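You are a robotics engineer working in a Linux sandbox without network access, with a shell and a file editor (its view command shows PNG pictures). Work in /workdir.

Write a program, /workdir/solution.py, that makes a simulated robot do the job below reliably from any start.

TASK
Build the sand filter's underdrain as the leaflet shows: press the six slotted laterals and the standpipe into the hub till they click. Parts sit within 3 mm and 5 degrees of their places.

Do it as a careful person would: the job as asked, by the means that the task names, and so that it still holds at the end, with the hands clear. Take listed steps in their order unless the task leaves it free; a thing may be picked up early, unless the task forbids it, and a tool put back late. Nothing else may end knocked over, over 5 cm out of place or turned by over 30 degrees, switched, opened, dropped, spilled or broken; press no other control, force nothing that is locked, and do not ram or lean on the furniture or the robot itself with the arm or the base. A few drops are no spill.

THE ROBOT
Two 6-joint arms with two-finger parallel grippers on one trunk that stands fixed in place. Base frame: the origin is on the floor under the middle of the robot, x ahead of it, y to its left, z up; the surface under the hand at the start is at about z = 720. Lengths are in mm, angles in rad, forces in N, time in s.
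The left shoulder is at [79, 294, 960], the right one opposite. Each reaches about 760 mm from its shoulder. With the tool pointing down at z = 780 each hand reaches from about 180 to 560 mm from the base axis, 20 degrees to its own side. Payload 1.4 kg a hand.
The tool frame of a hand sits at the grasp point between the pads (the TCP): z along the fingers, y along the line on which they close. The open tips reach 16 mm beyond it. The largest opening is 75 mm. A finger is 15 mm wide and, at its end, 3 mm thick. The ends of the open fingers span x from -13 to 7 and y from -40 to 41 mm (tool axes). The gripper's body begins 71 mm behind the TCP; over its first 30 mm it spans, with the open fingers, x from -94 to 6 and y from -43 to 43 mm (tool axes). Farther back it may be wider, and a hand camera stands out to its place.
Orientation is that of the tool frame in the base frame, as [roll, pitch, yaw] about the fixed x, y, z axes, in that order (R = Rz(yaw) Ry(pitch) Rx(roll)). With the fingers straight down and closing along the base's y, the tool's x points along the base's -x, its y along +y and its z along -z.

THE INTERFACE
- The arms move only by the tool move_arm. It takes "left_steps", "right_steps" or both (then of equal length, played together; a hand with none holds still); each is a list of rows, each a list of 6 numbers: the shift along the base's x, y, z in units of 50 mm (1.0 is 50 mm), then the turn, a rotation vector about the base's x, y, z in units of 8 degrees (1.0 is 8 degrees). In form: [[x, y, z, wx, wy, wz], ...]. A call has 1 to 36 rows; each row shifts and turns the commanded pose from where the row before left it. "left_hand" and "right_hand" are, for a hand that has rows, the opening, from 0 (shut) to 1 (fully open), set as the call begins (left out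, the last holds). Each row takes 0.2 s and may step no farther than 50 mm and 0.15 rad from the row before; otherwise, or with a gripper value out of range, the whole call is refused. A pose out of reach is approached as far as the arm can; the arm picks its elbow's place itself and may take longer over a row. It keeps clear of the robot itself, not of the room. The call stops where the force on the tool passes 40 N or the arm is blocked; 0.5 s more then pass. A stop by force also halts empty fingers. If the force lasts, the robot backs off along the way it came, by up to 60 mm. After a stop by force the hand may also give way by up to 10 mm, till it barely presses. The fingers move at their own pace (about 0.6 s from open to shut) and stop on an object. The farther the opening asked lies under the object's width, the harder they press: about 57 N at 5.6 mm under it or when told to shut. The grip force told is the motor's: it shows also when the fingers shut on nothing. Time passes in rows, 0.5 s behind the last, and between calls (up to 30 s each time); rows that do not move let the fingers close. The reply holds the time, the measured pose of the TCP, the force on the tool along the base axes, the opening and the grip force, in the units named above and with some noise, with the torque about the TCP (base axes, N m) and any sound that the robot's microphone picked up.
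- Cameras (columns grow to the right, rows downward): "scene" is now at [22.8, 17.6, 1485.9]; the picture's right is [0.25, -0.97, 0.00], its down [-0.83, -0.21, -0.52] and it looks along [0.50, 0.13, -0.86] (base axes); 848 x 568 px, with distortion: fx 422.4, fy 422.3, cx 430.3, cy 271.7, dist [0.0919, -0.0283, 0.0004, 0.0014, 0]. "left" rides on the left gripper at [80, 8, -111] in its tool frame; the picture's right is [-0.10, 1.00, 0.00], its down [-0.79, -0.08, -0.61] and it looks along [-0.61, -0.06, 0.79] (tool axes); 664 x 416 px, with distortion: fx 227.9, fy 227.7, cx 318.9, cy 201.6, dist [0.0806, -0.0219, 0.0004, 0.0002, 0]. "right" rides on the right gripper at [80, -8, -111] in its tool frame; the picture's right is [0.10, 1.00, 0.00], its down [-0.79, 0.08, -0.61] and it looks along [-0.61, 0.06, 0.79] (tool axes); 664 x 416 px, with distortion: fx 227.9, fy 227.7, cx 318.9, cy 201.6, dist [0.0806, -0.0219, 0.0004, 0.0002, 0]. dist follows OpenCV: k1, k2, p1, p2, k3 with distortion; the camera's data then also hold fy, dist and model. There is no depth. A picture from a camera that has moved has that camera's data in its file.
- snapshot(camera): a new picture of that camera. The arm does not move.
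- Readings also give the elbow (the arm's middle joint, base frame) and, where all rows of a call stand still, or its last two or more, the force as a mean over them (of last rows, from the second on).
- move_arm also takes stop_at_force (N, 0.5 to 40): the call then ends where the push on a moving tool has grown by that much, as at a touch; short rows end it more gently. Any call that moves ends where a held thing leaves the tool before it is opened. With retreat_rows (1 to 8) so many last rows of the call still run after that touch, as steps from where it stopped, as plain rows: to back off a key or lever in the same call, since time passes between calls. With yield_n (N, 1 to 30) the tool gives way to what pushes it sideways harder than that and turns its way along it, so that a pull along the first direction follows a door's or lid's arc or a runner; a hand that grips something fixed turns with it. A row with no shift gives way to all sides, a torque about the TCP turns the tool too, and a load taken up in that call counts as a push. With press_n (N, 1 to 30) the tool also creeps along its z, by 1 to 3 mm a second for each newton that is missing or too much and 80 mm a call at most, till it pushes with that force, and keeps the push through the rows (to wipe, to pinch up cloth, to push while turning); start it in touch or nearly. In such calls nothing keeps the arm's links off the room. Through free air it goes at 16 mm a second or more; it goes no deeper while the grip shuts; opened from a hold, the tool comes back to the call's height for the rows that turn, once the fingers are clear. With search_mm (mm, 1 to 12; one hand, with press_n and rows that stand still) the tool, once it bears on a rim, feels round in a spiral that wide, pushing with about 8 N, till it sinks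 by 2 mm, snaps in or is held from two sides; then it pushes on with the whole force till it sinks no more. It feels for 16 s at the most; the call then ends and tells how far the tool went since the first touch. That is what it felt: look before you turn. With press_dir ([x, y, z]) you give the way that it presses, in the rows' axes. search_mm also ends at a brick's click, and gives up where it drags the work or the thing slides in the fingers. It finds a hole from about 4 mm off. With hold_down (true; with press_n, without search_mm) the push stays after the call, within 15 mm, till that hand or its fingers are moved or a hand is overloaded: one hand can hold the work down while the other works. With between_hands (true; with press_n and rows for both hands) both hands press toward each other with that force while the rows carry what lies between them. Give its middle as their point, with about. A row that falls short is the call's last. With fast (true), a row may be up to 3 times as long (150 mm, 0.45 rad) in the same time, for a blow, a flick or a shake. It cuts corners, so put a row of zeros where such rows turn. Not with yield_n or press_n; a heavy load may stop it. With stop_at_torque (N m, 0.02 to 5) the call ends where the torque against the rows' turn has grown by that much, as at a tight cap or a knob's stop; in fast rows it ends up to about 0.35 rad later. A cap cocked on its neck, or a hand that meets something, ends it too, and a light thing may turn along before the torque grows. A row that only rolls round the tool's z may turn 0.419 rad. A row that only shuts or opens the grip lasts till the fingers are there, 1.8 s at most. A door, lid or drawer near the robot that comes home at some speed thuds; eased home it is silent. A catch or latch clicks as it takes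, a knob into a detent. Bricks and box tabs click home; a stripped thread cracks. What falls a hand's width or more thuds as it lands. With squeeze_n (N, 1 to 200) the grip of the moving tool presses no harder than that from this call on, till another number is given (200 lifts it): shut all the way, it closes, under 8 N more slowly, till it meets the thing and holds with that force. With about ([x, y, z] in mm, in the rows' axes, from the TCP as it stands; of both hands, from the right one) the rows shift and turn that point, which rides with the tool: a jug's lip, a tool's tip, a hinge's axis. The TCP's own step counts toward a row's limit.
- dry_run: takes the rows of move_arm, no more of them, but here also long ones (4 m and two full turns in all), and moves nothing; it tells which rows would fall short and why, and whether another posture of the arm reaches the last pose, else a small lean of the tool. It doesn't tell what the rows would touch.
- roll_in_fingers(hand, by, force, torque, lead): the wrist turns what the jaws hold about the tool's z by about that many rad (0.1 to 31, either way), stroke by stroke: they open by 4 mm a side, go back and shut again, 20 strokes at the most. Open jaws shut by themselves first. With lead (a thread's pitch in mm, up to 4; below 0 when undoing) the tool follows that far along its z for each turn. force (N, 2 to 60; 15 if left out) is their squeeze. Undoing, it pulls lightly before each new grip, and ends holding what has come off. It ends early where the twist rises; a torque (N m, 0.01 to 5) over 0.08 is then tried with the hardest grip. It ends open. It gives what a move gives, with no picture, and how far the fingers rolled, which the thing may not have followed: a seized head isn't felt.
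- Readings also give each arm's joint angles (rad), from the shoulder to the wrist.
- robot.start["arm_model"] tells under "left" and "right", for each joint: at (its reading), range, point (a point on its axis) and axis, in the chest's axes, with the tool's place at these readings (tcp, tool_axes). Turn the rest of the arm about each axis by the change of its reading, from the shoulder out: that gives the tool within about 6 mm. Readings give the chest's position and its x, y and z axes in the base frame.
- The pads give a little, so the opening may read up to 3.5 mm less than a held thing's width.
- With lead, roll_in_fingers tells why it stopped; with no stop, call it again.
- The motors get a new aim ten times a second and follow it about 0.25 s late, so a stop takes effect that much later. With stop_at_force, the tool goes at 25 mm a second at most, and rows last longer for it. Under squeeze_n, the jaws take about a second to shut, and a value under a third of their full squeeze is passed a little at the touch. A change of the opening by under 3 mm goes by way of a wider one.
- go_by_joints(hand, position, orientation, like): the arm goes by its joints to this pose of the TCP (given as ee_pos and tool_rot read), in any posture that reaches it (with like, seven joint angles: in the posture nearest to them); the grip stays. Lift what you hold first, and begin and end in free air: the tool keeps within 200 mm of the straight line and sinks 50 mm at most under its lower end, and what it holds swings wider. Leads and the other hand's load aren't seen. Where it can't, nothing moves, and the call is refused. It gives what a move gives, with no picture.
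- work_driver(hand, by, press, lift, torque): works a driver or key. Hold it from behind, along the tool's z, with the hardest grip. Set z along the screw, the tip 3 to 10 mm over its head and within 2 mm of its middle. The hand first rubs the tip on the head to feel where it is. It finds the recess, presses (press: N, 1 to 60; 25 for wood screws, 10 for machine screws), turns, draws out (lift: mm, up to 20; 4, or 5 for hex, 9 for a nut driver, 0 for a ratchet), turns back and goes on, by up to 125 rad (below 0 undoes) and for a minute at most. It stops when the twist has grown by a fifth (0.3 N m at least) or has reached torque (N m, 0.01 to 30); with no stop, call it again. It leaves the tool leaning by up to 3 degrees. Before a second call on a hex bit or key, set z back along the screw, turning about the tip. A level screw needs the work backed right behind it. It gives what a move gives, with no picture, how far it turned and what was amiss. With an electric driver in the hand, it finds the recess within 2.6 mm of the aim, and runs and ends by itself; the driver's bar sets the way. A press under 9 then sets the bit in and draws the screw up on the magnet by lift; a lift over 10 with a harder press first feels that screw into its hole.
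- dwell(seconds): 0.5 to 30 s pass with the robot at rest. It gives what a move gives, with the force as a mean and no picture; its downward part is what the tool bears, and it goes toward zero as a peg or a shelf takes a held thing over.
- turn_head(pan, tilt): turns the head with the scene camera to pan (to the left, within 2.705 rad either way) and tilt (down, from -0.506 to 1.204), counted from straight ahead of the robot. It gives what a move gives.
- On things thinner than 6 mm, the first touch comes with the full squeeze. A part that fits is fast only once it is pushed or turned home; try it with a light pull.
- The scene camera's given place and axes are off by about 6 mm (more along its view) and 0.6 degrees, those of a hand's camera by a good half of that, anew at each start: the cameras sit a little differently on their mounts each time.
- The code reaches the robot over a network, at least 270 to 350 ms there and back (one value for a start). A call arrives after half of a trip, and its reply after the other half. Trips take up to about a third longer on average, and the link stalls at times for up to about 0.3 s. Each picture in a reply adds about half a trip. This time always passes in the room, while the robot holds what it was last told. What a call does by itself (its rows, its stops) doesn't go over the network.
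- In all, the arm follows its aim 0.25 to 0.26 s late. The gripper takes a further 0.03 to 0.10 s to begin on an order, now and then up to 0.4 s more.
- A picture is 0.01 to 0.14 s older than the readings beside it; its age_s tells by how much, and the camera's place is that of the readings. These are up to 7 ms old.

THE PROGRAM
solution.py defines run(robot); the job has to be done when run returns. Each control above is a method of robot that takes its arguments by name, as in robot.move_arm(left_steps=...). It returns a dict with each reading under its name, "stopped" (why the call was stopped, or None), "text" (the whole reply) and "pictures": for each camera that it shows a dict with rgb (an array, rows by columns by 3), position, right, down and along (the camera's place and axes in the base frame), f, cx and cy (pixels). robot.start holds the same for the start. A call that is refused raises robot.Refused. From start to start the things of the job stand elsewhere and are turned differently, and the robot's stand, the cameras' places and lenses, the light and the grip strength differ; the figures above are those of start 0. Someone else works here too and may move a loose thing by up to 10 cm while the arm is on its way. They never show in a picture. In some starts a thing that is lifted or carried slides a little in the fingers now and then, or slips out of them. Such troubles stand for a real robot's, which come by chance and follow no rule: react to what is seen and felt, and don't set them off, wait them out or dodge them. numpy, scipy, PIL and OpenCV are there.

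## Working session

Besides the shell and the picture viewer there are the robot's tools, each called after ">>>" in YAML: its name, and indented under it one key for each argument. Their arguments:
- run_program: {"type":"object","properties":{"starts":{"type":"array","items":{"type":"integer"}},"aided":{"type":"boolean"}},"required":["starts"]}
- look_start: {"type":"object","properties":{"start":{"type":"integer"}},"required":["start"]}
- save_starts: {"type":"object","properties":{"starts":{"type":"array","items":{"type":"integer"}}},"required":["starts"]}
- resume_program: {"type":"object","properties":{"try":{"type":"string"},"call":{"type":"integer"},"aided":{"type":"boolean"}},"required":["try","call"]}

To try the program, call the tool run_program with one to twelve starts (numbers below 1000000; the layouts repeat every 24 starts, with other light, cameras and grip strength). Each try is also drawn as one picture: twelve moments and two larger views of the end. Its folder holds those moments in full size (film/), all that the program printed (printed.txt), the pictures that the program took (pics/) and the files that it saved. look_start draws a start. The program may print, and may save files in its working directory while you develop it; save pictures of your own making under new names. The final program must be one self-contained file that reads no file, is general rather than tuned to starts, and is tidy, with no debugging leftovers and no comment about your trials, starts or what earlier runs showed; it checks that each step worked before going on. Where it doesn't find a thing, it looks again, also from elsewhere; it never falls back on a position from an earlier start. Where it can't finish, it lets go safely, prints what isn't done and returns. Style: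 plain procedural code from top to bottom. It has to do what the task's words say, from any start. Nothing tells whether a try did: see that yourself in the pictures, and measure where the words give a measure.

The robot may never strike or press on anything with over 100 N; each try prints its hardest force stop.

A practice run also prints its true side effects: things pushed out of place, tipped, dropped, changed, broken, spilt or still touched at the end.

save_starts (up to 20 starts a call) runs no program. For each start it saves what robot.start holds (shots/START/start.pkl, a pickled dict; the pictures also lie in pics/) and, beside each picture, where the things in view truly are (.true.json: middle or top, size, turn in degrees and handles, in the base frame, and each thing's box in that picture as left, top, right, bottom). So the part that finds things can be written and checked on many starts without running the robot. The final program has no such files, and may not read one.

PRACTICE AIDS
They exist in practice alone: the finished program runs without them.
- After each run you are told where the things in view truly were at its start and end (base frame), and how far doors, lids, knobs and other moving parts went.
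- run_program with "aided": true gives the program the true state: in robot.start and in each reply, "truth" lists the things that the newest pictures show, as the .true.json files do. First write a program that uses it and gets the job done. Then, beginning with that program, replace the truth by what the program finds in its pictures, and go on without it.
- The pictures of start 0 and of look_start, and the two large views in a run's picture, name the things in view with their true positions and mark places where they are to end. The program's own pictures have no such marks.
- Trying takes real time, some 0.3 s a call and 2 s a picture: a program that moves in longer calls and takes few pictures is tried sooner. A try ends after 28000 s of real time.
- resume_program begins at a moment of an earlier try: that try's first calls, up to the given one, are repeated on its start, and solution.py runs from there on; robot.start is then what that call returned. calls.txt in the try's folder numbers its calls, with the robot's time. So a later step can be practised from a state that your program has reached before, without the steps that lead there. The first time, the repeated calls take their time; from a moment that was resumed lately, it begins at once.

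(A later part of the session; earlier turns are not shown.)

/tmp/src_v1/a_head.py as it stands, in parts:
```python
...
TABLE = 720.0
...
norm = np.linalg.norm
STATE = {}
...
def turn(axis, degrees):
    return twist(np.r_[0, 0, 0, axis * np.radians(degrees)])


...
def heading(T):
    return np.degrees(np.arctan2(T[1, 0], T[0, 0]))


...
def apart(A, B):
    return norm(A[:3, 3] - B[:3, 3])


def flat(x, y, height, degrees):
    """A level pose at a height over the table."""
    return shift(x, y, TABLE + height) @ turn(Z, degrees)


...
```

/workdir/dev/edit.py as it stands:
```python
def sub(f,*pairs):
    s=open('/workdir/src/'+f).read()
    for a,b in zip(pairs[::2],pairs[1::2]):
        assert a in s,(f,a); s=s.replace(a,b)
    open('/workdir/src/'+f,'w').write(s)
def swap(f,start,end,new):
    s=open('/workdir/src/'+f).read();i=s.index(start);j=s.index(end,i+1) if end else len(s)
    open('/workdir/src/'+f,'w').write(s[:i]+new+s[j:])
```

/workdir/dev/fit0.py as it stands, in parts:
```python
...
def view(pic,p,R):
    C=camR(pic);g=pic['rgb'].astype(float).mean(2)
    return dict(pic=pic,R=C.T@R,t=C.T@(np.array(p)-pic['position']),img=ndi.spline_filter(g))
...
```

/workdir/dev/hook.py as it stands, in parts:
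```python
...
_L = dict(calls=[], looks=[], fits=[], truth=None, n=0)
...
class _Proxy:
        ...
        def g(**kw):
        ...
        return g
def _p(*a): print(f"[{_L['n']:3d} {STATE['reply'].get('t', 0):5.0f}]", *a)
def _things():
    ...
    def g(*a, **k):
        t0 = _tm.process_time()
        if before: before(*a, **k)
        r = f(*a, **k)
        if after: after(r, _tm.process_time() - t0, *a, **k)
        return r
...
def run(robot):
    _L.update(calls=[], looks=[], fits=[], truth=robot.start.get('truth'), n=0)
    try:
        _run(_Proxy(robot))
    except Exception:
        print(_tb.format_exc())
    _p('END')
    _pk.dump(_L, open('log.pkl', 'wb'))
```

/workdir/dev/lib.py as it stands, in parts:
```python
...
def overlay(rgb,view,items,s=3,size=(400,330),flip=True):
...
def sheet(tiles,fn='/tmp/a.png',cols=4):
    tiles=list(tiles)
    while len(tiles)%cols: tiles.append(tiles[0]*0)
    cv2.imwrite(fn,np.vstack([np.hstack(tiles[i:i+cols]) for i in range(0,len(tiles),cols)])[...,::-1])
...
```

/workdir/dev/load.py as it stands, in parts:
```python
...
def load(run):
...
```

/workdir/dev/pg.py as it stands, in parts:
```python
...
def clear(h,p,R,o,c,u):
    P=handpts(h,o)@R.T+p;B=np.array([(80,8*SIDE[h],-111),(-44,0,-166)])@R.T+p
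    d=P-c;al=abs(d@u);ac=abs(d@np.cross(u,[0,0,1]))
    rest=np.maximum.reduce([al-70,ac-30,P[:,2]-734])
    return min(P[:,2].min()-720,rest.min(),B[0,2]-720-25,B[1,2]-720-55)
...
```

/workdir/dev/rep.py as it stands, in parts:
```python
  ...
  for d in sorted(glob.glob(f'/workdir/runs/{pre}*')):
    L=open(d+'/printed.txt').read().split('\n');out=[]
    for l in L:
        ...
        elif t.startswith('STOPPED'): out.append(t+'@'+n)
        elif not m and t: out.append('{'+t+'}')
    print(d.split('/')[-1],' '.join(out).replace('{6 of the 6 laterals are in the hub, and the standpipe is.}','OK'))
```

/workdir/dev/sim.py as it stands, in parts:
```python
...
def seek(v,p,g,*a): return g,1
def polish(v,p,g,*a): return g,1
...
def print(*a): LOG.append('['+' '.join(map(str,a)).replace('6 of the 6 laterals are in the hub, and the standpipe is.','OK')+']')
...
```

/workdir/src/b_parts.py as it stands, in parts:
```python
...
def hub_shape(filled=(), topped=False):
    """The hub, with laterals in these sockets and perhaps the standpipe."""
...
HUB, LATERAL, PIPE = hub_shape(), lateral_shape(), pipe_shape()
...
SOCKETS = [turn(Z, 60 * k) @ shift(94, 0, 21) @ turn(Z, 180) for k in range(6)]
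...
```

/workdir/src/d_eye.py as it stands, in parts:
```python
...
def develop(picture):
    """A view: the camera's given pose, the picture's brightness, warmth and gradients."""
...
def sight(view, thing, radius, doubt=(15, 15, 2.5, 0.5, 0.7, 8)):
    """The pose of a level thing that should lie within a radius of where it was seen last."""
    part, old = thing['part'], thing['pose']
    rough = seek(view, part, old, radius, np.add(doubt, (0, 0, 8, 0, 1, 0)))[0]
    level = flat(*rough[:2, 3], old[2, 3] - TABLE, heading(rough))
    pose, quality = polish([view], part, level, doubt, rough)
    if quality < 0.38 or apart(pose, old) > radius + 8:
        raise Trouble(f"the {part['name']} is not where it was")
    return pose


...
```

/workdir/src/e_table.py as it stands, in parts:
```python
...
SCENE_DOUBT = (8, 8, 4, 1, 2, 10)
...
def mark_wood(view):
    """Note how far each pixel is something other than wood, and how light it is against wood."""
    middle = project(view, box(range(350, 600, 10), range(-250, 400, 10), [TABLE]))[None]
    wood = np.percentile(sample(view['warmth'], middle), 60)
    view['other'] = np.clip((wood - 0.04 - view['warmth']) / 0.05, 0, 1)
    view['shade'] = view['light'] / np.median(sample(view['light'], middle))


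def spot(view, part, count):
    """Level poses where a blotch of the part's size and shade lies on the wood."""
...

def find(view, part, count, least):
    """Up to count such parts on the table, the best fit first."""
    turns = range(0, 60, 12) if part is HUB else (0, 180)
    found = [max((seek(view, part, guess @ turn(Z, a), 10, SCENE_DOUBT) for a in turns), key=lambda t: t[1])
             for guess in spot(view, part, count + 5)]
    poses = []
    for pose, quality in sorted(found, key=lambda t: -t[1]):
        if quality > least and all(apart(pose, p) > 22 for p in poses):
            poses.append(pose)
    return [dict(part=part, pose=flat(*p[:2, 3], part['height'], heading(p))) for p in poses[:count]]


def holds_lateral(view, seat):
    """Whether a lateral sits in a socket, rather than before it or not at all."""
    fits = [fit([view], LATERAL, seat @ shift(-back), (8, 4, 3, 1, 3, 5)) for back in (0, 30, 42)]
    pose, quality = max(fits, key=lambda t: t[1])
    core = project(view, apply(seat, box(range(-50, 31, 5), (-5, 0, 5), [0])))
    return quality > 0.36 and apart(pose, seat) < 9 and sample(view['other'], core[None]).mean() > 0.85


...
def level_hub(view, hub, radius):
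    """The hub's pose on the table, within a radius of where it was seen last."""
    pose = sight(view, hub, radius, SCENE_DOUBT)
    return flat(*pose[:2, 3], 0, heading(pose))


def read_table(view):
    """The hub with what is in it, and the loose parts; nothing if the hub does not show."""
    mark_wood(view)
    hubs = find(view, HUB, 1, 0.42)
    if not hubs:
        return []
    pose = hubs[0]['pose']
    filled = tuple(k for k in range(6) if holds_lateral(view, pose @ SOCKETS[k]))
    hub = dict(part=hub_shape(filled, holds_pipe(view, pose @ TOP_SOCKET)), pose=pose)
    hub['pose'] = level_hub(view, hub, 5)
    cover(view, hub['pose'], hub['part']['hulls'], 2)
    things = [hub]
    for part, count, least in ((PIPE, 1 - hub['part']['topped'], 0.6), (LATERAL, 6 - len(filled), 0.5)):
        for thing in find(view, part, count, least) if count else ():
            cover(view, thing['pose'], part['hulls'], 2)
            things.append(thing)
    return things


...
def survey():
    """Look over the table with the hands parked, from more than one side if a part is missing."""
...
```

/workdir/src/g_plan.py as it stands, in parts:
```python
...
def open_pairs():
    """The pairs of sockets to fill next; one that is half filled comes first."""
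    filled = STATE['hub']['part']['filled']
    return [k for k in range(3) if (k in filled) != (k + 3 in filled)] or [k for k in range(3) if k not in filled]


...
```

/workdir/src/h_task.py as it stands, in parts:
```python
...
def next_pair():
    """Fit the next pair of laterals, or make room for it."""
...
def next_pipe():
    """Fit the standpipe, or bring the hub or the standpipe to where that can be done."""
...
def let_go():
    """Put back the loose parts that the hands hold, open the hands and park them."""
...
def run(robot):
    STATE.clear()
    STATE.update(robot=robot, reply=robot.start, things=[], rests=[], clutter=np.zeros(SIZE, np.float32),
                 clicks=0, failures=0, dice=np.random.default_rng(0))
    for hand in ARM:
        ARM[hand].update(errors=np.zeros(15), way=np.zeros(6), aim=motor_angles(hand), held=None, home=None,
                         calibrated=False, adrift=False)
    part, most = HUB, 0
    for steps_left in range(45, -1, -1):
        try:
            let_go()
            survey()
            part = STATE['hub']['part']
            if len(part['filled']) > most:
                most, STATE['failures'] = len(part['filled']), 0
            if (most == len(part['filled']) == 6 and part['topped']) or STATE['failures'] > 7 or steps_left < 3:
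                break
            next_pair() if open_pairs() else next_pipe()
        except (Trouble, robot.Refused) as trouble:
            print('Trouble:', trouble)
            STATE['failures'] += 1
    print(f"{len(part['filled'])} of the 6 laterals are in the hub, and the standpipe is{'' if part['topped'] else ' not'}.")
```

>>> run_program:
  starts: [1,3,4,9,17,19]
  aided: true

```text
start 1: the program ran to its end; ended at 729 s after 321 calls; force stops 0; side effects: none; picture: runs/019_start1/film.png
truly, at the start (base frame, mm): filter hub middle [445.0, -74.0, 749.0], turned -26.0 degrees; slotted lateral middle [462.0, 334.0, 734.0], turned -68.0 degrees; slotted lateral middle [401.0, 235.0, 734.0], turned -86.0 degrees; slotted lateral middle [490.0, 68.0, 734.0], turned -53.0 degrees; slotted lateral middle [482.0, -204.0, 734.0], turned -62.0 degrees; slotted lateral middle [482.0, -336.0, 734.0], turned -102.0 degrees; slotted lateral middle [464.0, -443.0, 734.0], turned -71.0 degrees; standpipe middle [641.0, -351.0, 748.0], turned 15.0 degrees
truly, at the end (base frame, mm): filter hub middle [388.0, 23.0, 749.0], turned 90.0 degrees; slotted lateral middle [388.0, 117.0, 741.0], turned 180.0 degrees; slotted lateral middle [306.0, 71.0, 741.0], turned -120.0 degrees; slotted lateral middle [306.0, -24.0, 741.0], turned -60.0 degrees; slotted lateral middle [469.0, 70.0, 741.0], turned 120.0 degrees; slotted lateral middle [469.0, -24.0, 741.0], turned 60.0 degrees; slotted lateral middle [387.0, -71.0, 741.0], turned 0.0 degrees; standpipe middle [388.0, 23.0, 859.0], turned -32.0 degrees; hinge pin middle [383.0, 576.0, 730.0], turned -90.0 degrees; hose cuff middle [485.0, 560.0, 748.0], turned -90.0 degrees
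272   609]      l [-17.9  -1.3  -1.4  -0.6   0.2   0.1] F[-2.4 -3.5  1.3] r [-16.3  -3.6  -0.2  -0.3   0.1  -0.2] F[-2.9  2.8  1.9]
[273   610]      l [-12.7  -0.1  -1.2   0.1   0.6  -0.1] F[-3.  -3.8  1.4] r [-14.   -2.8  -0.3  -0.4   0.4  -0.3] F[-3.6  3.2  0.5]
[274   612]      l [-8.9  1.1 -0.2  0.4  0.2 -0. ] F[-2.7 -2.   0.8] r [-9.1 -0.9  0.5 -0.5  0.2  0.1] F[-3.2  3.8  2.4]
[275   612]    heard snap
[275   613]      l [-7.9  0.5 -0.3  0.2  0.1  0.2] F[-4.5 -4.6  2.2] r [-7.2 -1.3  1.5 -0.3 -0.1 -0.2] F[-4.9  4.3  2.6]
[276   613]    heard snap
[276   615]      l [-2.8  0.1 -0.1  0.1 -0.2 -0.2] F[-7.1 -4.2  1.7] r [ 1.9 -0.1  3.1 -0.3 -1.1  0.4] F[-6.4  5.   3. ]
[277   616]   pressed True 2 depth 2.7
[278   618]   draw_back 14 -> 5.2
[286   641] survey 4.7s (0, 1, 2, 3, 4, 5) False 2 hub [389.7  20.1 720. ] h32 p0.0 err [-5.3 -6.9  0. ] yaw 0.6 ttilt 0 q0.75
[286   641] fit_pipe right -55 160
[286   641] pick right standpipe [ 641.2 -359.   748. ] h104 p0.0 spin -55 grip [-88.1  -0.    7.7]
[289   653]   sight standpipe q0.87 moved [-4.  -1.9 -2.2] err [-3.8 -9.8 -2.2] yaw -0.5 ttilt 90
[292   657]   sight standpipe q0.87 moved [ 1.1 -0.3  0.1] err [ -2.7 -10.1  -2.1] yaw -0.6 ttilt 90
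[296   663]   creep right True [ 0.8 -1.8  0.7]
[297   665]   opening 38.1
[305   689]   sight hub q0.64 moved [-2.8  5.  -2.6] err [-2.2 -3.9 -2.6] yaw -0.4 ttilt 0
[305   689]   sight_pipe hub err [-3.9 -5.5 -3.3] yaw -0.3 ttilt 0 pipe err [-3.2 -3.6 -3.6] yaw -159.1 ttilt 4 rel [ -5.8 -10.   75. ] axis [ -0.9  -4.6 -57.1] q [np.float64(0.69), np.float64(0.64), np.float64(0.6)]
[307   695]   creep right True [-0.6 -0.6 -1.4]
[307   695] press r [-31.6   1.1   1.   -0.1  -0.1   0.2] F[ 1.5 -4.2 -3.2]
[308   696]      r [-32.3  -2.   -0.3  -0.    0.2  -0.6] F[-2.  -0.   1.1]
[309   698]      r [-24.1  -1.7  -0.3  -0.1   0.   -0.3] F[-1.9 -0.4  0.6]
[310   699]      r [-22.2  -0.8  -0.1   0.   -0.   -0.2] F[-2.8 -0.4  0.1]
[311   701]      r [-19.9  -1.9  -2.5  -0.1   0.6  -0.5] F[-2.7  0.3  1.3]
[312   702]      r [-18.6  -1.9  -1.4  -0.2   0.4  -0.4] F[-4.1  1.   2.2]
[313   704]      r [-3.   3.5  5.7 -0.5 -1.2  1.1] F[-2.4 -1.   0.3]
[314   704]    heard snap
[314   705]      r [-1.7  1.7  4.5 -0.4 -0.6  0.5] F[-5.1  1.9  2.7]
[315   706]   pressed True 1 depth 2.5
[321   729] survey 4.3s (0, 1, 2, 3, 4, 5) True 1 hub [381.3  16.1 720. ] h30 p0.0 err [-6.7 -6.9  0. ] yaw -0.1 ttilt 0 q0.74
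6 of the 6 laterals are in the hub, and the standpipe is.
[321   729] END

start 3: the program ran to its end; ended at 775 s after 332 calls; force stops 0; side effects: none; picture: runs/019_start3/film.png
truly, at the start (base frame, mm): filter hub middle [523.0, 40.0, 749.0], turned 162.0 degrees; slotted lateral middle [401.0, 335.0, 734.0], turned -124.0 degrees; slotted lateral middle [323.0, 222.0, 734.0], turned -90.0 degrees; slotted lateral middle [375.0, 148.0, 734.0], turned -91.0 degrees; slotted lateral middle [404.0, -248.0, 734.0], turned -111.0 degrees; slotted lateral middle [361.0, -334.0, 734.0], turned -81.0 degrees; slotted lateral middle [331.0, -424.0, 734.0], turned -71.0 degrees; standpipe middle [536.0, -358.0, 748.0], turned -2.0 degrees; hose cuff middle [385.0, 560.0, 748.0], turned -90.0 degrees; vacuum head wheel middle [506.0, 500.0, 748.0], turned -90.0 degrees; hinge pin middle [283.0, 576.0, 730.0], turned -90.0 degrees; vacuum head wheel middle [504.0, 560.0, 748.0], turned -90.0 degrees; vacuum head wheel middle [506.0, 620.0, 748.0], turned -90.0 degrees; pipe rest middle [538.0, -358.0, 727.0], turned -92.0 degrees; wheel rest middle [505.0, 590.0, 725.0], turned -90.0 degrees; vacuum head wheel middle [506.0, 680.0, 748.0], turned -90.0 degrees
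truly, at the end (base frame, mm): filter hub middle [400.0, 41.0, 749.0], turned 29.0 degrees; slotted lateral middle [483.0, 86.0, 741.0], turned 119.0 degrees; slotted lateral middle [402.0, 135.0, 741.0], turned 179.0 degrees; slotted lateral middle [480.0, -9.0, 741.0], turned 59.0 degrees; slotted lateral middle [319.0, 90.0, 741.0], turned -121.0 degrees; slotted lateral middle [317.0, -5.0, 741.0], turned -61.0 degrees; slotted lateral middle [398.0, -54.0, 741.0], turned -1.0 degrees; standpipe middle [400.0, 41.0, 859.0], turned 1.0 degrees; hinge pin middle [283.0, 576.0, 730.0], turned -90.0 degrees; hose cuff middle [385.0, 560.0, 748.0], turned -90.0 degrees; vacuum head wheel middle [504.0, 560.0, 748.0], turned -90.0 degrees; vacuum head wheel middle [506.0, 620.0, 748.0], turned -90.0 degrees; vacuum head wheel middle [506.0, 500.0, 748.0], turned -90.0 degrees; wheel rest middle [505.0, 590.0, 725.0], turned -90.0 degrees; vacuum head wheel middle [506.0, 680.0, 748.0], turned -90.0 degrees
4.   3.6  1.2]
[283   653]      l [-17.8  -0.2  -1.1  -0.1   0.1  -0. ] F[-1.5 -4.3  2. ] r [-17.3  -1.9  -0.    0.2   0.3  -0.3] F[-2.4  3.2  1.4]
[284   655]      l [-11.2  -0.5   0.4  -0.   -0.   -0.4] F[-1.5 -4.   1.8] r [-16.   -1.3  -0.1   0.1   0.3  -0.3] F[-4.2  2.9  2. ]
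[285   656]      l [-7.8 -0.8  0.6 -0.1 -0.1 -0.2] F[-1.2 -2.5  2.2] r [-3.3 -0.1  2.2 -0.9 -0.7  0.9] F[-4.   4.2  2.1]
[286   656]    heard snap
[286   658]      l [-3.7  1.1  1.2 -0.  -0.3  0.6] F[-3.3 -1.1  1.3] r [ 0.9 -0.9  2.3 -0.2 -0.7  0.2] F[-6.6  6.5  2.1]
[287   658]    heard snap
[287   659]      l [-2.5  1.   0.7 -0.  -0.3  0.6] F[-8.1 -3.9  3.6] r [ 1.7 -0.4  2.2 -0.  -0.7  0.3] F[-8.6  4.9  3.1]
[288   660]   pressed True 2 depth 2.1
[289   662]   draw_back 14 -> 4.0
[297   686] survey 5.2s (0, 1, 2, 3, 4, 5) False 2 hub [392.4  49.6 720. ] h28 p0.0 err [-7.6  8.6  0. ] yaw -0.6 ttilt 0 q0.79
[297   686] fit_pipe right -15 160
[297   686] pick right standpipe [ 530.1 -350.1  748. ] h87 p0.0 spin -15 grip [-88.1  -0.    7.7]
[300   698]   sight standpipe q0.92 moved [ 6.2 -0.6 -0.3] err [ 0.3  7.3 -0.3] yaw 1.5 ttilt 90
[303   702]   sight standpipe q0.94 moved [ 0.   0.3 -0.5] err [ 0.3  7.5 -0.8] yaw 1.5 ttilt 90
[307   708]   creep right True [-0.2  1.  -1.2]
[308   711]   opening 38.9
[316   736]   sight hub q0.66 moved [ 4.4 -0.1  1.6] err [-3.2  8.5  1.6] yaw 0.4 ttilt 0
[316   736]   sight_pipe hub err [-4.7  6.6 -0.5] yaw 0.3 ttilt 0 pipe err [-3.6  8.2 -0.9] yaw 166.4 ttilt 2 rel [-7.5 -6.4 77.9] axis [ -0.9  -4.1 -57.1] q [np.float64(0.58), np.float64(0.66), np.float64(0.54)]
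[318   741]   creep right True [-0.4  0.4  0. ]
[318   741] press r [-33.   -0.2   0.6   0.2  -0.    0.1] F[ 1.1 -5.1 -3. ]
[319   742]      r [-33.4  -4.7  -2.4  -0.1   0.6  -1. ] F[-1.7 -0.4  0.7]
[320   744]      r [-25.8  -1.9  -0.7  -0.2   0.1  -0.4] F[-1.1 -1.3  0.2]
[321   745]      r [-19.6  -0.3   2.   -0.3  -0.4   0.1] F[-1.5  0.3  0.7]
[322   747]      r [-16.8   0.7   1.    0.1  -0.2   0.1] F[-2.   0.7  1.6]
[323   748]      r [-6.7  1.5  1.7  0.1 -0.5  0.4] F[-2.2 -0.3  0.6]
[324   750]      r [-2.7  1.4  1.4  0.2 -0.2  0. ] F[-3.1 -0.9  0.9]
[325   750]    heard snap
[325   751]      r [-1.4  2.2 -1.1 -0.   0.3  0.4] F[-6.5 -0.3  1.8]
[326   752]   pressed True 1 depth 2.4
[332   775] survey 4.0s (0, 1, 2, 3, 4, 5) True 1 hub [393.6  49.2 720. ] h28 p0.0 err [-6.4  8.2  0. ] yaw -0.5 ttilt 0 q0.72
6 of the 6 laterals are in the hub, and the standpipe is.
[332   775] END

start 4: the program ran to its end; ended at 927 s after 397 calls; force stops 0; side effects: none; picture: runs/019_start4/film.png
truly, at the start (base frame, mm): filter hub middle [458.0, 189.0, 749.0], turned 104.0 degrees; slotted lateral middle [556.0, 476.0, 734.0], turned -101.0 degrees; slotted lateral middle [582.0, 368.0, 734.0], turned -85.0 degrees; slotted lateral middle [589.0, 249.0, 734.0], turned -114.0 degrees; slotted lateral middle [592.0, -43.0, 734.0], turned -107.0 degrees; slotted lateral middle [522.0, -182.0, 734.0], turned -110.0 degrees; slotted lateral middle [514.0, -270.0, 734.0], turned -91.0 degrees; standpipe middle [744.0, -179.0, 748.0], turned 19.0 degrees
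truly, at the end (base frame, mm): filter hub middle [466.0, 45.0, 749.0], turned -31.0 degrees; slotted lateral middle [468.0, 140.0, 741.0], turned 179.0 degrees; slotted lateral middle [549.0, 90.0, 741.0], turned 119.0 degrees; slotted lateral middle [546.0, -4.0, 741.0], turned 59.0 degrees; slotted lateral middle [385.0, 94.0, 741.0], turned -121.0 degrees; slotted lateral middle [383.0, 0.0, 741.0], turned -61.0 degrees; slotted lateral middle [464.0, -49.0, 741.0], turned -1.0 degrees; standpipe middle [466.0, 45.0, 859.0], turned -55.0 degrees; hinge pin middle [433.0, 726.0, 730.0], turned -90.0 degrees
.9  0.2 -0.2  0.1] F[-9.4  6.9  1.9]
[319   720]   pressed True 2 depth 4.6
[320   722]   draw_back 14 -> 3.8
[328   745] survey 4.3s (0, 1, 2, 3, 4, 5) False 2 hub [459.7  42.8 720. ] h29 p0.0 err [-7.3 -2.2  0. ] yaw 0.1 ttilt 0 q0.79
[328   745] fit_pipe right -65 150
[328   745] pick right standpipe [ 741.  -180.6  748. ] h108 p0.0 spin -65 grip [-86.  -0.   8.]
[333   760]   sight standpipe q0.80 moved [-10.1   0.2  -0.2] err [-13.1  -1.5  -0.2] yaw 4.2 ttilt 90
[336   765]   sight standpipe q0.76 moved [ 3.5  0.5 -1.2] err [-9.7 -1.  -1.4] yaw 3.3 ttilt 90
[340   771]   creep right True [ 1.2 -0.4  1. ]
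[341   774]   opening 39.1
Trouble: the standpipe is not as it should be in the fingers
[349   797] put_down right [ 760.3 -262.4  748.9] h112 p0.7
[361   836] survey 4.5s (0, 1, 2, 3, 4, 5) False 2 hub [459.7  42.8 720. ] h29 p0.0 err [-7.3 -2.2  0. ] yaw 0.1 ttilt 0 q0.77
[361   836] fit_pipe right -65 150
[361   836] pick right standpipe [ 740.3 -181.7  748. ] h108 p0.0 spin -65 grip [-86.  -0.   8.]
[365   850]   sight standpipe q0.81 moved [-3.8 -0.5 -2.1] err [-7.5 -2.2 -2.1] yaw 3.1 ttilt 90
[368   855]   sight standpipe q0.82 moved [-3.8  0.6  1. ] err [-11.2  -1.6  -1. ] yaw 4.1 ttilt 90
[372   861]   creep right True [-0.1 -0.4 -0.8]
[373   863]   opening 38.8
[381   887]   sight hub q0.66 moved [6.4 2.8 1.3] err [-0.8  0.6  1.3] yaw 0.2 ttilt 0
[381   887]   sight_pipe hub err [-3.  -5.3 -0.5] yaw -0.3 ttilt 0 pipe err [-4.2 -8.6 -0.2] yaw -49.5 ttilt 4 rel [ 9.6 -5.8 84.4] axis [  3.4  -0.9 -57.2] q [np.float64(0.61), np.float64(0.66), np.float64(0.53)]
[383   893]   creep right True [-0.6  1.8 -0.3]
[383   893] press r [-32.7  -1.9   0.8  -0.5  -0.1  -0. ] F[-0.3  6.1  3.1]
[384   895]      r [-29.4  -0.9   1.1  -0.3  -0.3   0.2] F[-1.5 -1.   0.1]
[385   896]      r [-23.9  -0.4  -0.4   0.1   0.2  -0.2] F[-0.7  0.2  0.6]
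[386   898]      r [-20.3   1.6   0.5   0.2  -0.    0.2] F[-0.8  0.6  1.4]
[387   899]      r [-18.5   1.8  -0.4   0.3   0.1   0.3] F[-1.2  0.2  0.8]
[388   900]      r [-10.3   3.1   1.2   0.3  -0.3   0.7] F[-1.  -0.4  0.5]
[389   902]      r [-3.6  3.3  3.4 -0.2 -0.7  0.9] F[-3.1 -0.7 -0.2]
[390   902]    heard snap
[390   903]      r [-2.2  2.2 -0.5  0.6  0.3  0. ] F[-5.9  0.4  1.1]
[391   904]   pressed True 1 depth 2.0
[397   927] survey 3.8s (0, 1, 2, 3, 4, 5) True 1 hub [459.1  42.9 720. ] h29 p0.0 err [-6.9 -2.1  0. ] yaw -0.4 ttilt 0 q0.73
6 of the 6 laterals are in the hub, and the standpipe is.
[397   927] END

start 9: the program ran to its end; ended at 801 s after 311 calls; force stops 0; side effects: none; picture: runs/019_start9/film.png
truly, at the start (base frame, mm): filter hub middle [479.0, 235.0, 749.0], turned 95.0 degrees; slotted lateral middle [470.0, 521.0, 734.0], turned -93.0 degrees; slotted lateral middle [343.0, 435.0, 734.0], turned -104.0 degrees; slotted lateral middle [515.0, 368.0, 734.0], turned -115.0 degrees; slotted lateral middle [493.0, 41.0, 734.0], turned -58.0 degrees; slotted lateral middle [395.0, -84.0, 734.0], turned -55.0 degrees; slotted lateral middle [353.0, -190.0, 734.0], turned -104.0 degrees; standpipe middle [561.0, -139.0, 748.0], turned -23.0 degrees; pipe rest middle [562.0, -140.0, 727.0], turned -113.0 degrees
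truly, at the end (base frame, mm): filter hub middle [384.0, 43.0, 749.0], turned -31.0 degrees; slotted lateral middle [385.0, 137.0, 741.0], turned 179.0 degrees; slotted lateral middle [466.0, 89.0, 741.0], turned 119.0 degrees; slotted lateral middle [465.0, -5.0, 741.0], turned 59.0 degrees; slotted lateral middle [303.0, 91.0, 741.0], turned -121.0 degrees; slotted lateral middle [302.0, -4.0, 741.0], turned -61.0 degrees; slotted lateral middle [383.0, -51.0, 741.0], turned -1.0 degrees; standpipe middle [561.0, -139.0, 748.0], turned -23.0 degrees; hinge pin middle [283.0, 776.0, 730.0], turned -90.0 degrees; hose cuff middle [385.0, 760.0, 748.0], turned -90.0 degrees
-3.1  3.6  2. ]
[258   598]      l [-24.5  -0.4  -0.    0.1   0.1  -0. ] F[-0.8 -3.3  1.3] r [-22.1  -2.5   1.3  -0.3  -0.2   0. ] F[-3.3  3.3  1.4]
[259   599]      l [-19.2  -0.5   0.3   0.1  -0.    0.1] F[-2.  -3.8  1.7] r [-18.2  -0.9   0.5  -0.1  -0.1  -0.1] F[-2.6  3.4  1.9]
[260   601]      l [-16.9   0.7  -0.2  -0.   -0.    0.2] F[-2.  -4.1  1.7] r [-16.4   0.5  -0.5  -0.    0.1  -0.1] F[-3.4  4.1  1.4]
[261   602]      l [-11.3   1.1   0.6   0.2  -0.1  -0.2] F[-0.8 -3.6  1. ] r [-12.1  -0.7  -0.3  -0.3   0.1   0. ] F[-3.3  3.4  1.1]
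[262   604]      l [-5.4 -0.4  1.2  0.  -0.2 -0.3] F[-1.4 -2.9  1. ] r [-7.3 -0.6 -0.5 -0.4 -0.1  0.3] F[-3.   4.6  1.3]
[263   605]      l [-2.3 -0.4  1.2 -0.2 -0.4  0.1] F[-5.1 -3.9  1.8] r [-2.5 -0.4  0.9  0.1 -0.2  0. ] F[-7.2  4.7  0.2]
[264   605]    heard snap, snap
[264   606]      l [-1.5 -0.5  0.4 -0.3 -0.4  0.1] F[-6.7 -4.   3.1] r [-0.7 -0.3  1.   0.3 -0.1 -0.2] F[-9.3  5.   1.8]
[265   608]   pressed True 2 depth 3.3
[266   610]   draw_back 14 -> 4.8
Trouble: the hub is not where it was
Trouble: the hub is not where it was
Trouble: the hub is not where it was
Trouble: the hub is not where it was
Trouble: the hub is not where it was
Trouble: the hub is not where it was
Trouble: the hub is not where it was
Trouble: the hub is not where it was
Trouble: the hub is not where it was
Trouble: the hub is not where it was
Trouble: the hub is not where it was
Trouble: the hub is not where it was
Trouble: the hub is not where it was
Trouble: the hub is not where it was
Trouble: the hub is not where it was
Trouble: the hub is not where it was
Trouble: the hub is not where it was
Trouble: the hub is not where it was
Trouble: the hub is not where it was
Trouble: the hub is not where it was
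Trouble: the hub is not where it was
Trouble: the hub is not where it was
Trouble: the hub is not where it was
Trouble: the hub is not where it was
Trouble: the hub is not where it was
Trouble: the hub is not where it was
Trouble: the hub is not where it was
Trouble: the hub is not where it was
Trouble: the hub is not where it was
Trouble: the hub is not where it was
Trouble: the hub is not where it was
Trouble: the hub is not where it was
Trouble: the hub is not where it was
Trouble: the hub is not where it was
Trouble: the hub is not where it was
Trouble: the hub is not where it was
Trouble: the hub is not where it was
Trouble: the hub is not where it was
4 of the 6 laterals are in the hub, and the standpipe is not.
[311   633] END

start 17: the program ran to its end; ended at 849 s after 356 calls; force stops 0; side effects: none; picture: runs/019_start17/film.png
truly, at the start (base frame, mm): filter hub middle [304.0, 81.0, 749.0], turned -73.0 degrees; slotted lateral middle [485.0, 520.0, 734.0], turned -75.0 degrees; slotted lateral middle [315.0, 450.0, 734.0], turned -61.0 degrees; slotted lateral middle [385.0, 345.0, 734.0], turned -72.0 degrees; slotted lateral middle [296.0, -34.0, 734.0], turned -62.0 degrees; slotted lateral middle [368.0, -132.0, 734.0], turned -73.0 degrees; slotted lateral middle [419.0, -241.0, 734.0], turned -88.0 degrees; standpipe middle [559.0, -17.0, 748.0], turned -16.0 degrees; pipe rest middle [560.0, -18.0, 727.0], turned -106.0 degrees
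truly, at the end (base frame, mm): filter hub middle [360.0, 73.0, 749.0], turned 151.0 degrees; slotted lateral middle [358.0, 167.0, 741.0], turned -179.0 degrees; slotted lateral middle [441.0, 122.0, 741.0], turned 121.0 degrees; slotted lateral middle [443.0, 27.0, 741.0], turned 61.0 degrees; slotted lateral middle [362.0, -21.0, 741.0], turned 1.0 degrees; slotted lateral middle [277.0, 118.0, 741.0], turned -119.0 degrees; slotted lateral middle [279.0, 24.0, 741.0], turned -59.0 degrees; standpipe middle [360.0, 73.0, 859.0], turned 130.0 degrees; hinge pin middle [283.0, 776.0, 730.0], turned -90.0 degrees; hose cuff middle [385.0, 760.0, 748.0], turned -90.0 degrees; vacuum head wheel middle [506.0, 700.0, 748.0], turned -90.0 degrees
[-4.1  3.9  0.7]
[308   728]      l [-16.6  -1.6  -2.1  -0.5   0.3   0.3] F[-0.3  4.9 -1.5] r [-15.9   1.   -1.    0.    0.2   0.1] F[-3.   3.2  1.9]
[309   730]      l [-16.   -1.5  -1.8  -0.2   0.8   0.3] F[-2.6  4.4 -1.7] r [-15.3   0.   -1.1   0.    0.4  -0.5] F[-5.6  2.7  4.1]
[310   731]      l [-11.4  -0.8  -0.6   0.3   0.2  -0.1] F[-0.6  1.5 -2. ] r [-8.2  1.   0.8 -0.4  0.1  0.3] F[-4.3  3.4  1.7]
[311   731]    heard snap
[311   733]      l [-2.  -2.9  1.6  0.4 -0.7 -0.8] F[-1.3  1.8 -3.1] r [-3.4  0.3  1.3 -0.1 -0.6  0.5] F[-4.5  4.  -0.5]
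[312   733]    heard snap
[312   734]      l [-1.2 -2.2  1.2 -0.1 -0.5  0.3] F[-5.4 -2.1 -1.8] r [-0.8 -0.8  1.5  0.1 -0.6  0.1] F[-8.1  5.8  2.3]
[313   736]   pressed True 2 depth 3.7
[314   738]   draw_back 14 -> 3.3
[322   762] survey 4.8s (0, 1, 2, 3, 4, 5) False 2 hub [354.6  82.3 720. ] h30 p0.0 err [-8.4  5.3  0. ] yaw 0.4 ttilt 0 q0.75
[322   762] fit_pipe right 0 270
[322   762] pick right standpipe [554.  -11.6 748. ] h74 p0.0 spin 0 grip [-90.    0.    6.9]
[325   775]   sight standpipe q0.90 moved [ 0.7 -2.9  0.6] err [-4.3  2.5  0.6] yaw -0.4 ttilt 90
[328   779]   sight standpipe q0.91 moved [-0.6  0.3 -1.2] err [-4.9  2.8 -0.7] yaw -0.4 ttilt 90
[332   786]   creep right True [ 0.9 -0.7  1.6]
[333   788]   opening 38.8
[341   812]   sight hub q0.55 moved [4.  2.3 0.6] err [-4.4  7.6  0.6] yaw 0.4 ttilt 0
[341   812]   sight_pipe hub err [-7.3  5.4 -1.4] yaw 0.2 ttilt 0 pipe err [-5.7  6.9 -1.3] yaw 54.2 ttilt 2 rel [-6.1 -7.3 71.2] axis [  0.2  -2.2 -57.3] q [np.float64(0.58), np.float64(0.55), np.float64(0.47)]
[343   818]   creep right True [0.5 0.5 2. ]
[343   818] press r [-35.    1.6  -0.4   0.    0.1   0.3] F[ 1.  -6.9 -1.5]
[344   820]      r [-29.4   1.4  -0.3  -0.2   0.1   0.4] F[-1.5  1.4 -0.1]
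[345   821]      r [-23.8   0.9  -0.3  -0.1   0.1   0.2] F[-1.8 -0.5 -0.7]
[346   822]      r [-23.2   2.4  -0.4   0.1   0.1   0.3] F[-1.2 -0.2  0.3]
[347   824]      r [-17.8   1.8  -0.4   0.4   0.5   0.3] F[-3.   1.2  0.1]
[348   826]      r [-16.1  -0.9  -1.1   0.2   0.5  -0.1] F[-2.2 -1.4 -0.4]
[349   827]      r [-2.7 -5.1  1.9  0.1 -0.3 -1.3] F[-1.2  1.3 -0. ]
[350   827]    heard snap
[350   828]      r [-0.6 -4.4  1.4  0.  -0.2 -1.1] F[-5.4  3.7  1.8]
[351   830]   pressed True 1 depth 1.7
[356   849] survey 4.4s (0, 1, 2, 3, 4, 5) True 1 hub [352.8  78.5 720. ] h31 p0.0 err [-7.2  5.5  0. ] yaw 0.3 ttilt 0 q0.69
6 of the 6 laterals are in the hub, and the standpipe is.
[356   849] END

start 19: the program ran to its end; ended at 725 s after 314 calls; force stops 0; side effects: none; picture: runs/019_start19/film.png
truly, at the start (base frame, mm): filter hub middle [511.0, 101.0, 749.0], turned -171.0 degrees; slotted lateral middle [472.0, 409.0, 734.0], turned -84.0 degrees; slotted lateral middle [475.0, 327.0, 734.0], turned -87.0 degrees; slotted lateral middle [488.0, 245.0, 734.0], turned -124.0 degrees; slotted lateral middle [451.0, -76.0, 734.0], turned -129.0 degrees; slotted lateral middle [438.0, -215.0, 734.0], turned -106.0 degrees; slotted lateral middle [454.0, -295.0, 734.0], turned -102.0 degrees; standpipe middle [702.0, -256.0, 748.0], turned 17.0 degrees
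truly, at the end (base frame, mm): filter hub middle [437.0, 48.0, 749.0], turned 90.0 degrees; slotted lateral middle [436.0, 143.0, 741.0], turned -180.0 degrees; slotted lateral middle [518.0, 96.0, 741.0], turned 120.0 degrees; slotted lateral middle [518.0, 1.0, 741.0], turned 60.0 degrees; slotted lateral middle [355.0, 95.0, 741.0], turned -120.0 degrees; slotted lateral middle [355.0, 1.0, 741.0], turned -60.0 degrees; slotted lateral middle [437.0, -46.0, 741.0], turned 0.0 degrees; standpipe middle [437.0, 48.0, 859.0], turned -48.0 degrees; hinge pin middle [433.0, 676.0, 730.0], turned -90.0 degrees
2   0.2] F[-3.2  4.   1. ]
[262   598]      l [-16.6  -0.    0.2   0.1   0.1  -0.1] F[-0.9 -3.2  1.3] r [-15.   -2.1   0.5  -0.2  -0.4  -0.1] F[-3.6  5.6  1.3]
[263   600]      l [-12.6   0.6  -0.1   0.    0.    0.1] F[-2.8 -4.3  2.2] r [-15.1   0.4  -0.5   0.2   0.1  -0.2] F[-4.   5.2  0.8]
[264   601]      l [-6.9 -0.3 -0.6  0.2 -0.1 -0.2] F[-1.5 -3.9  1.8] r [-9.2  1.   0.8 -0.1 -0.   0.4] F[-4.4  4.8  0.9]
[265   603]      l [-3.8 -0.7  0.   0.2 -0.2 -0.3] F[-4.1 -4.3  1.8] r [ 0.   2.7  0.3  0.  -0.2  0.7] F[-3.6  3.9  1.3]
[266   603]    heard snap, snap
[266   604]      l [-1.3 -0.4  0.3 -0.1 -0.3  0.2] F[-7.3 -6.   1.6] r [ 1.2  0.8  0.4  0.4 -0.2 -0.1] F[-8.8  7.3  1. ]
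[267   605]   pressed True 2 depth 1.6
[268   607]   draw_back 14 -> 4.5
[276   630] survey 5.0s (0, 1, 2, 3, 4, 5) False 2 hub [440.2  41.6 720. ] h30 p0.0 err [ 1.2 -9.4  0. ] yaw 0.3 ttilt 0 q0.74
[276   630] fit_pipe right -55 150
[276   630] pick right standpipe [ 706.4 -262.4  748. ] h106 p0.0 spin -55 grip [-86.  -0.   8.]
[280   644]   sight standpipe q0.91 moved [-5.2 -6.  -3.6] err [ -0.8 -12.4  -3.6] yaw -0.7 ttilt 90
[283   648]   sight standpipe q0.90 moved [0.3 0.7 0.1] err [ -0.6 -11.7  -3.5] yaw -0.8 ttilt 90
[287   654]   creep right True [0.5 1.3 0.2]
[288   656]   opening 38.6
[296   682]   sight hub q0.64 moved [1.7 1.5 1.5] err [ 2.9 -7.9  1.5] yaw 0.2 ttilt 0
[296   682]   sight_pipe hub err [  1.1 -10.3   0.2] yaw -0.1 ttilt 0 pipe err [ -0.4 -11.8   0. ] yaw -139.5 ttilt 2 rel [-2.9 -4.6 83.9] axis [ -0.2  -1.8 -57.3] q [np.float64(0.68), np.float64(0.64), np.float64(0.6)]
[300   690]   creep right True [-0.3  0.2 -3.2]
[300   690] press r [-29.8  -0.2   0.7   0.   -0.1  -0.1] F[ 3.7 -3.8 -1.7]
[301   692]      r [-31.3  -0.3  -0.2   0.1   0.1  -0.2] F[-0.6 -2.2 -1.1]
[302   693]      r [-29.1  -2.5  -1.7   0.1   0.4  -0.7] F[-1.5 -0.1  0.4]
[303   695]      r [-22.2  -2.1  -0.    0.    0.1  -0.2] F[-1.9  0.1 -0.7]
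[304   696]      r [-19.1  -0.2  -0.7   0.1   0.1   0. ] F[-2.5  0.  -0.2]
[305   698]      r [-11.    2.9   1.    0.2  -0.2   0.6] F[-2.1 -0.1 -0.4]
[306   699]      r [-3.3  5.2  4.1 -0.  -0.6  1. ] F[-4.1 -1.  -0.6]
[307   699]    heard snap
[307   700]      r [-1.5  4.8  1.7  0.3 -0.1  0.6] F[-6.1  2.1  2.3]
[308   702]   pressed True 1 depth 2.5
[314   724] survey 4.1s (0, 1, 2, 3, 4, 5) True 1 hub [438.1  38.9 720. ] h30 p0.0 err [ 1.1 -9.1  0. ] yaw 0.4 ttilt 0 q0.70
6 of the 6 laterals are in the hub, and the standpipe is.
[314   724] END
```

```bash
cd /workdir/dev; python rep.py 019 | cut -c1-420; cat > a10.py <<'E'
exec(open('lib.py').read())
L=pickle.load(open('../runs/019_start9/log.pkl','rb'));tiles=[]
for a in [a for a in L['looks'] if a['cam']=='scene' and a['n']>266][:3]:
    T=a['truth'];T=T['things'] if isinstance(T,dict) else T
    th=[t for t in T if t['name']=='filter hub'][0]
    v=develop(a['pic']);mark_wood(v);sp=spot(v,HUB,6)
    found=[max((seek(v,HUB,g@turn(Z,b),10,SCENE_DOUBT) for b in range(0,60,12)),key=lambda t:t[1]) for g in sp]
    print(a['n'],th['centre'],th['yaw'],[(p[:3,3].round().tolist(),round(heading(p)),round(q,2)) for p,q in found[:2]])
    pose=find(v,HUB,1,.42)[0]['pose'];filled=tuple(k for k in range(6) if holds_lateral(v,pose@SOCKETS[k]));part=hub_shape(filled)
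    r=seek(v,part,pose,5,np.add(SCENE_DOUBT,(0,0,8,0,1,0)));print(filled,r[0][:3,3],r[1]);p,q=polish([v],part,flat(*r[0][:2,3],0,heading(r[0])),SCENE_DOUBT,r[0]);print(p[:3,3],q)
    tiles+=[overlay(a['pic']['rgb'],v,[(part,pose)],2.5,(500,400),False),overlay(a['pic']['rgb'],v,[(part,p)],2.5,(500,400),False)]
sheet(tiles[:2],cols=2)
E
python a10.py
```

```text
019_start1 S0 cal cal S0 l:lat {Trouble: the lateral is not where it was} S0 l:lat r:lat <F1 15.0> back_out ['right'] q0.68@112 <T1 -0.5> S2 l:hub put S2 l:lat r:lat <T2 2.4> S4 l:hub put S4 l:lat r:lat <T2 2.7> S6 r:sta <T1 2.5> S6T OK
019_start17 S0 cal S0 l:hub put S0 cal S0 l:lat r:lat <T2 2.0> S2 l:hub put S2 l:lat r:lat <F1 15.6> back_out ['left'] q0.70@199 <T1 -1.9> S4 r:lat put S4 l:hub put S4 l:lat r:lat <T2 3.7> S6 r:sta <T1 1.7> S6T OK
019_start19 S0 cal cal S0 l:hub put S0 l:lat r:lat <T2 1.6> S2 l:hub put S2 l:lat r:lat <T2 1.5> S4 l:hub put S4 l:lat r:lat <T2 1.6> S6 r:sta <T1 2.5> S6T OK
019_start3 S0 cal S0 l:hub put S0 cal S0 l:lat r:lat <T2 1.8> S2 l:hub put S2 l:lat r:lat <T2 2.5> S4 l:lat put S4 l:hub put S4 l:lat r:lat <T2 2.1> S6 r:sta <T1 2.4> S6T OK
019_start4 S0 cal cal S0 l:hub put S0 l:lat r:lat {Trouble: the socket does not show before the lateral} put put S0 l:lat r:lat <T2 4.2> S2 l:hub put S2 l:lat r:lat <T2 3.4> S4 l:hub put S4 l:lat r:lat <T2 4.6> S6 r:sta {Trouble: the standpipe is not as it should be in the fingers} put S6 r:sta <T1 2.0> S6T OK
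019_start9 S0 cal S0 l:hub put S0 cal S0 l:lat r:lat <T2 4.6> S2 l:hub put S2 l:lat r:lat <T2 3.6> S4 l:hub put S4 l:lat r:lat <T2 3.3> {Trouble: the hub is not where it was} {Trouble: the hub is not where it was} {Trouble: the hub is not where it was} {Trouble: the hub is not where it was} {Trouble: the hub is not where it was} {Trouble: the hub is not where it was} {Trouble: the hub is not where it was} {Trouble: t
274 [384.0, 43.0, 749.0] -31.0 [([392.0, 41.0, 728.0], 29, np.float64(0.69)), ([765.0, 582.0, 715.0], 0, np.float64(0.3))]
(0, 1, 2, 3, 4, 5) [385.79  40.34 739.91] 0.7870155644295302
[389.06  40.74 733.54] 0.7729428302183421
275 [384.0, 43.0, 749.0] -31.0 [([392.0, 41.0, 728.0], 30, np.float64(0.69)), ([768.0, 503.0, 720.0], 16, np.float64(0.3))]
(0, 1, 2, 3, 4, 5) [386.11  40.35 739.36] 0.7862905322752523
[389.2   40.72 733.37] 0.7751736654965183
276 [384.0, 43.0, 749.0] -31.0 [([392.0, 41.0, 728.0], 29, np.float64(0.69)), ([770.0, 504.0, 722.0], 49, np.float64(0.28))]
(0, 1, 2, 3, 4, 5) [386.13  40.35 739.33] 0.7853157398502542
[389.23  40.73 733.29] 0.7730418127103079
```

View /tmp/a.png

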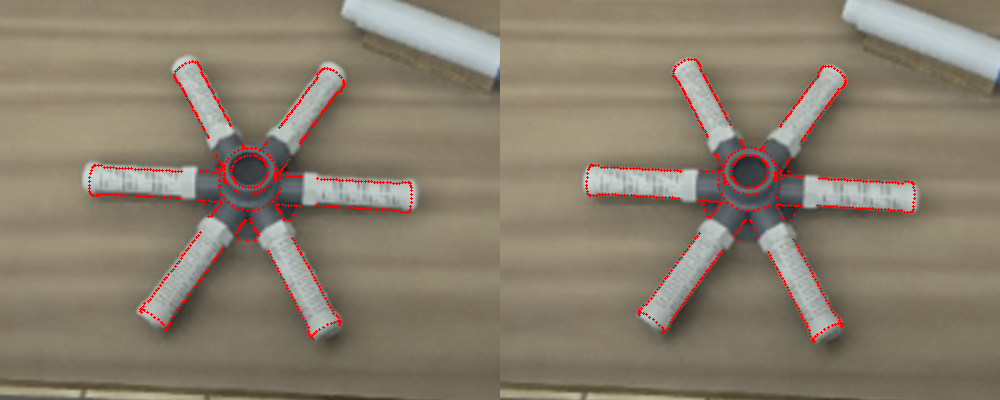

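```bash
cd /workdir/dev; cat > /tmp/e.py <<'E'
exec(open('edit.py').read())
sub('d_eye.py',"if quality < 0.38 or apart(pose, old) > radius + 8:","if quality < 0.38 or norm((pose - old)[:2, 3]) > radius + 8:")
sub('e_table.py',"def find(view",'''def lay(view, pose, height):
    """A pose made level, and slid along the line of sight to a height over the table."""
    ray = (pose - view['pose'])[:3, 3]
    return flat(*pose[:2, 3] + ray[:2] * (TABLE + height - pose[2, 3]) / ray[2], height, heading(pose))


def find(view''',
"pose=flat(*p[:2, 3], part['height'], heading(p))) for p in poses[:count]]","pose=lay(view, pose, part['height'])) for pose in poses[:count]]",
"""    pose = sight(view, hub, radius, SCENE_DOUBT)
    return flat(*pose[:2, 3], 0, heading(pose))""","""    return lay(view, sight(view, hub, radius, SCENE_DOUBT), 0)""",
"    hub['pose'] = level_hub(view, hub, 5)\n","    hub['pose'] = lay(view, polish([view], hub['part'], pose, SCENE_DOUBT)[0], 0)\n")
swap('h_task.py',"    for steps_left in","        except (Trouble, robot",'''    for step in range(50):
        try:
            let_go()
            if STATE['failures'] > 7 or step > 44:
                break
            survey()
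            part = STATE['hub']['part']
            if len(part['filled']) > most:
                most, STATE['failures'] = len(part['filled']), 0
            if open_pairs():
                next_pair()
            elif not part['topped']:
                next_pipe()
            else:
                break
''')
s=open('hook.py').read()
s=s.replace('''def _p(*a): print(f"[{_L['n']:3d} {STATE['reply'].get('t', 0):5.0f}]", *a)''','''_D = []; _print = print
def _p(*a): _D.append(' '.join(map(str, (f"[{_L['n']:3d} {STATE['reply'].get('t', 0):5.0f}]", *a))))
def print(*a): _D.append(' '.join(map(str, a))); _print(*a)''')
s=s.replace("    _p('END')\n","    _p('END'); open('detail.txt', 'w').write('\\n'.join(_D)); _D.clear()\n")
open('hook.py','w').write(s)
s=open('rep.py').read()
s=s.replace("open(d+'/printed.txt')","open((glob.glob(d+'/detail.txt')+[d+'/printed.txt'])[0])").replace("""out.append('{'+t+'}')""","""out.append('{'+t.replace('Trouble: ','')+(f'@{last}' if 'Trouble' in t else '')+'}')\n        if m: last=n""")
open('rep.py','w').write(s)
E
python /tmp/e.py; grep -n -B9 -A1 "Trouble" ../runs/019_start4/printed.txt | cut -c1-170; cat a4.py
```

```text
29-[ 81   216]   creep left True [-1.  -1.2 -0.1]
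30-[ 82   218]   opening 23.6
31-[ 82   218] pick right lateral [587.6 -45.3 734. ] h-17 p0.0 spin 5 grip [-12.   0.   8.]
32-[ 85   226]   sight lateral q0.73 moved [ 1.  -0.5 -0.8] err [-3.4 -2.8 -0.8] yaw 0.3 ttilt 90
33-[ 88   230]   sight lateral q0.73 moved [ 0.2 -0.4 -1.1] err [-3.2 -3.1 -1.9] yaw 0.2 ttilt 90
34-[ 94   240]   creep right True [-1.5 -0.5 -2.1]
35-[ 95   242]   opening 23.9
36-[102   256]   creep left True [-0.2  0.   0.1]
37-[102   256]   line_up left q0.80 [ 0.1  0.1 -0.6  0.   0.  -0.1] bore [-1.   0.2]
38:Trouble: the socket does not show before the lateral
39-[106   266] put_down left [574.1 252.9 744. ] h156 p-25.1
--
129-[319   720]   pressed True 2 depth 4.6
130-[320   722]   draw_back 14 -> 3.8
131-[328   745] survey 4.3s (0, 1, 2, 3, 4, 5) False 2 hub [459.7  42.8 720. ] h29 p0.0 err [-7.3 -2.2  0. ] yaw 0.1 ttilt 0 q0.79
132-[328   745] fit_pipe right -65 150
133-[328   745] pick right standpipe [ 741.  -180.6  748. ] h108 p0.0 spin -65 grip [-86.  -0.   8.]
134-[333   760]   sight standpipe q0.80 moved [-10.1   0.2  -0.2] err [-13.1  -1.5  -0.2] yaw 4.2 ttilt 90
135-[336   765]   sight standpipe q0.76 moved [ 3.5  0.5 -1.2] err [-9.7 -1.  -1.4] yaw 3.3 ttilt 90
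136-[340   771]   creep right True [ 1.2 -0.4  1. ]
137-[341   774]   opening 39.1
138:Trouble: the standpipe is not as it should be in the fingers
139-[349   797] put_down right [ 760.3 -262.4  748.9] h112 p0.7
exec(open('lib.py').read())
L=pickle.load(open(f'../runs/{sys.argv[1]}/log.pkl','rb'))
ns=eval(sys.argv[2]);tiles=[]
for a in L['looks']:
    if a['n'] in ns:
        rgb=a['pic']['rgb']
        if a['cam']=='scene':
            v=develop(a['pic']);c=project(v,np.array([[430,30,730.]]))[0].astype(int);im=cv2.resize(rgb[c[1]-85:c[1]+85,c[0]-150:c[0]+150],(600,340),interpolation=cv2.INTER_CUBIC)
        else: im=cv2.resize(rgb[::-1,::-1],(600,340))
        im=im.copy();cv2.putText(im,str(a['n']),(5,20),0,.7,(255,0,0),2);tiles.append(im)
sheet(tiles,cols=3)
```

```bash
cd /workdir/dev; python - <<'E'
import pickle
L=pickle.load(open('../runs/019_start4/log.pkl','rb'))
print([(a['n'],a['cam']) for a in L['looks'] if 95<a['n']<145 or 340<a['n']<383])
print([(f[0],f[1],round(f[4],2),f[3][:3,3].round().tolist(),f[5][:3,3].round().tolist()) for f in L['fits'] if 100<f[0]<108 or 341<f[0]<383])
E
python a4.py 019_start4 "list(range(96,107))+list(range(342,350))+list(range(374,382))"
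```

```text
[(98, 'left'), (106, 'right'), (125, 'scene'), (129, 'left'), (132, 'left'), (140, 'right'), (143, 'right'), (346, 'left'), (349, 'left'), (361, 'scene'), (365, 'right'), (368, 'right'), (378, 'left'), (381, 'left')]
[(106, 'lateral', np.float64(0.56), [436.0, -61.0, 746.0], [436.0, -60.0, 743.0]), (349, 'standpipe', np.float64(0.36), [472.0, 62.0, 905.0], [472.0, 61.0, 906.0]), (361, 'hub', np.float64(0.77), [460.0, 43.0, 724.0], [459.0, 43.0, 720.0]), (365, 'standpipe', np.float64(0.81), [737.0, -182.0, 746.0], [738.0, -182.0, 748.0]), (368, 'standpipe', np.float64(0.82), [733.0, -182.0, 747.0], [733.0, -182.0, 746.0]), (381, 'standpipe', np.float64(0.61), [468.0, 35.0, 903.0], [471.0, 47.0, 904.0]), (381, 'hub', np.float64(0.66), [466.0, 46.0, 721.0], [466.0, 46.0, 720.0]), (381, 'hub', np.float64(0.53), [464.0, 40.0, 720.0], [466.0, 46.0, 721.0])]
```

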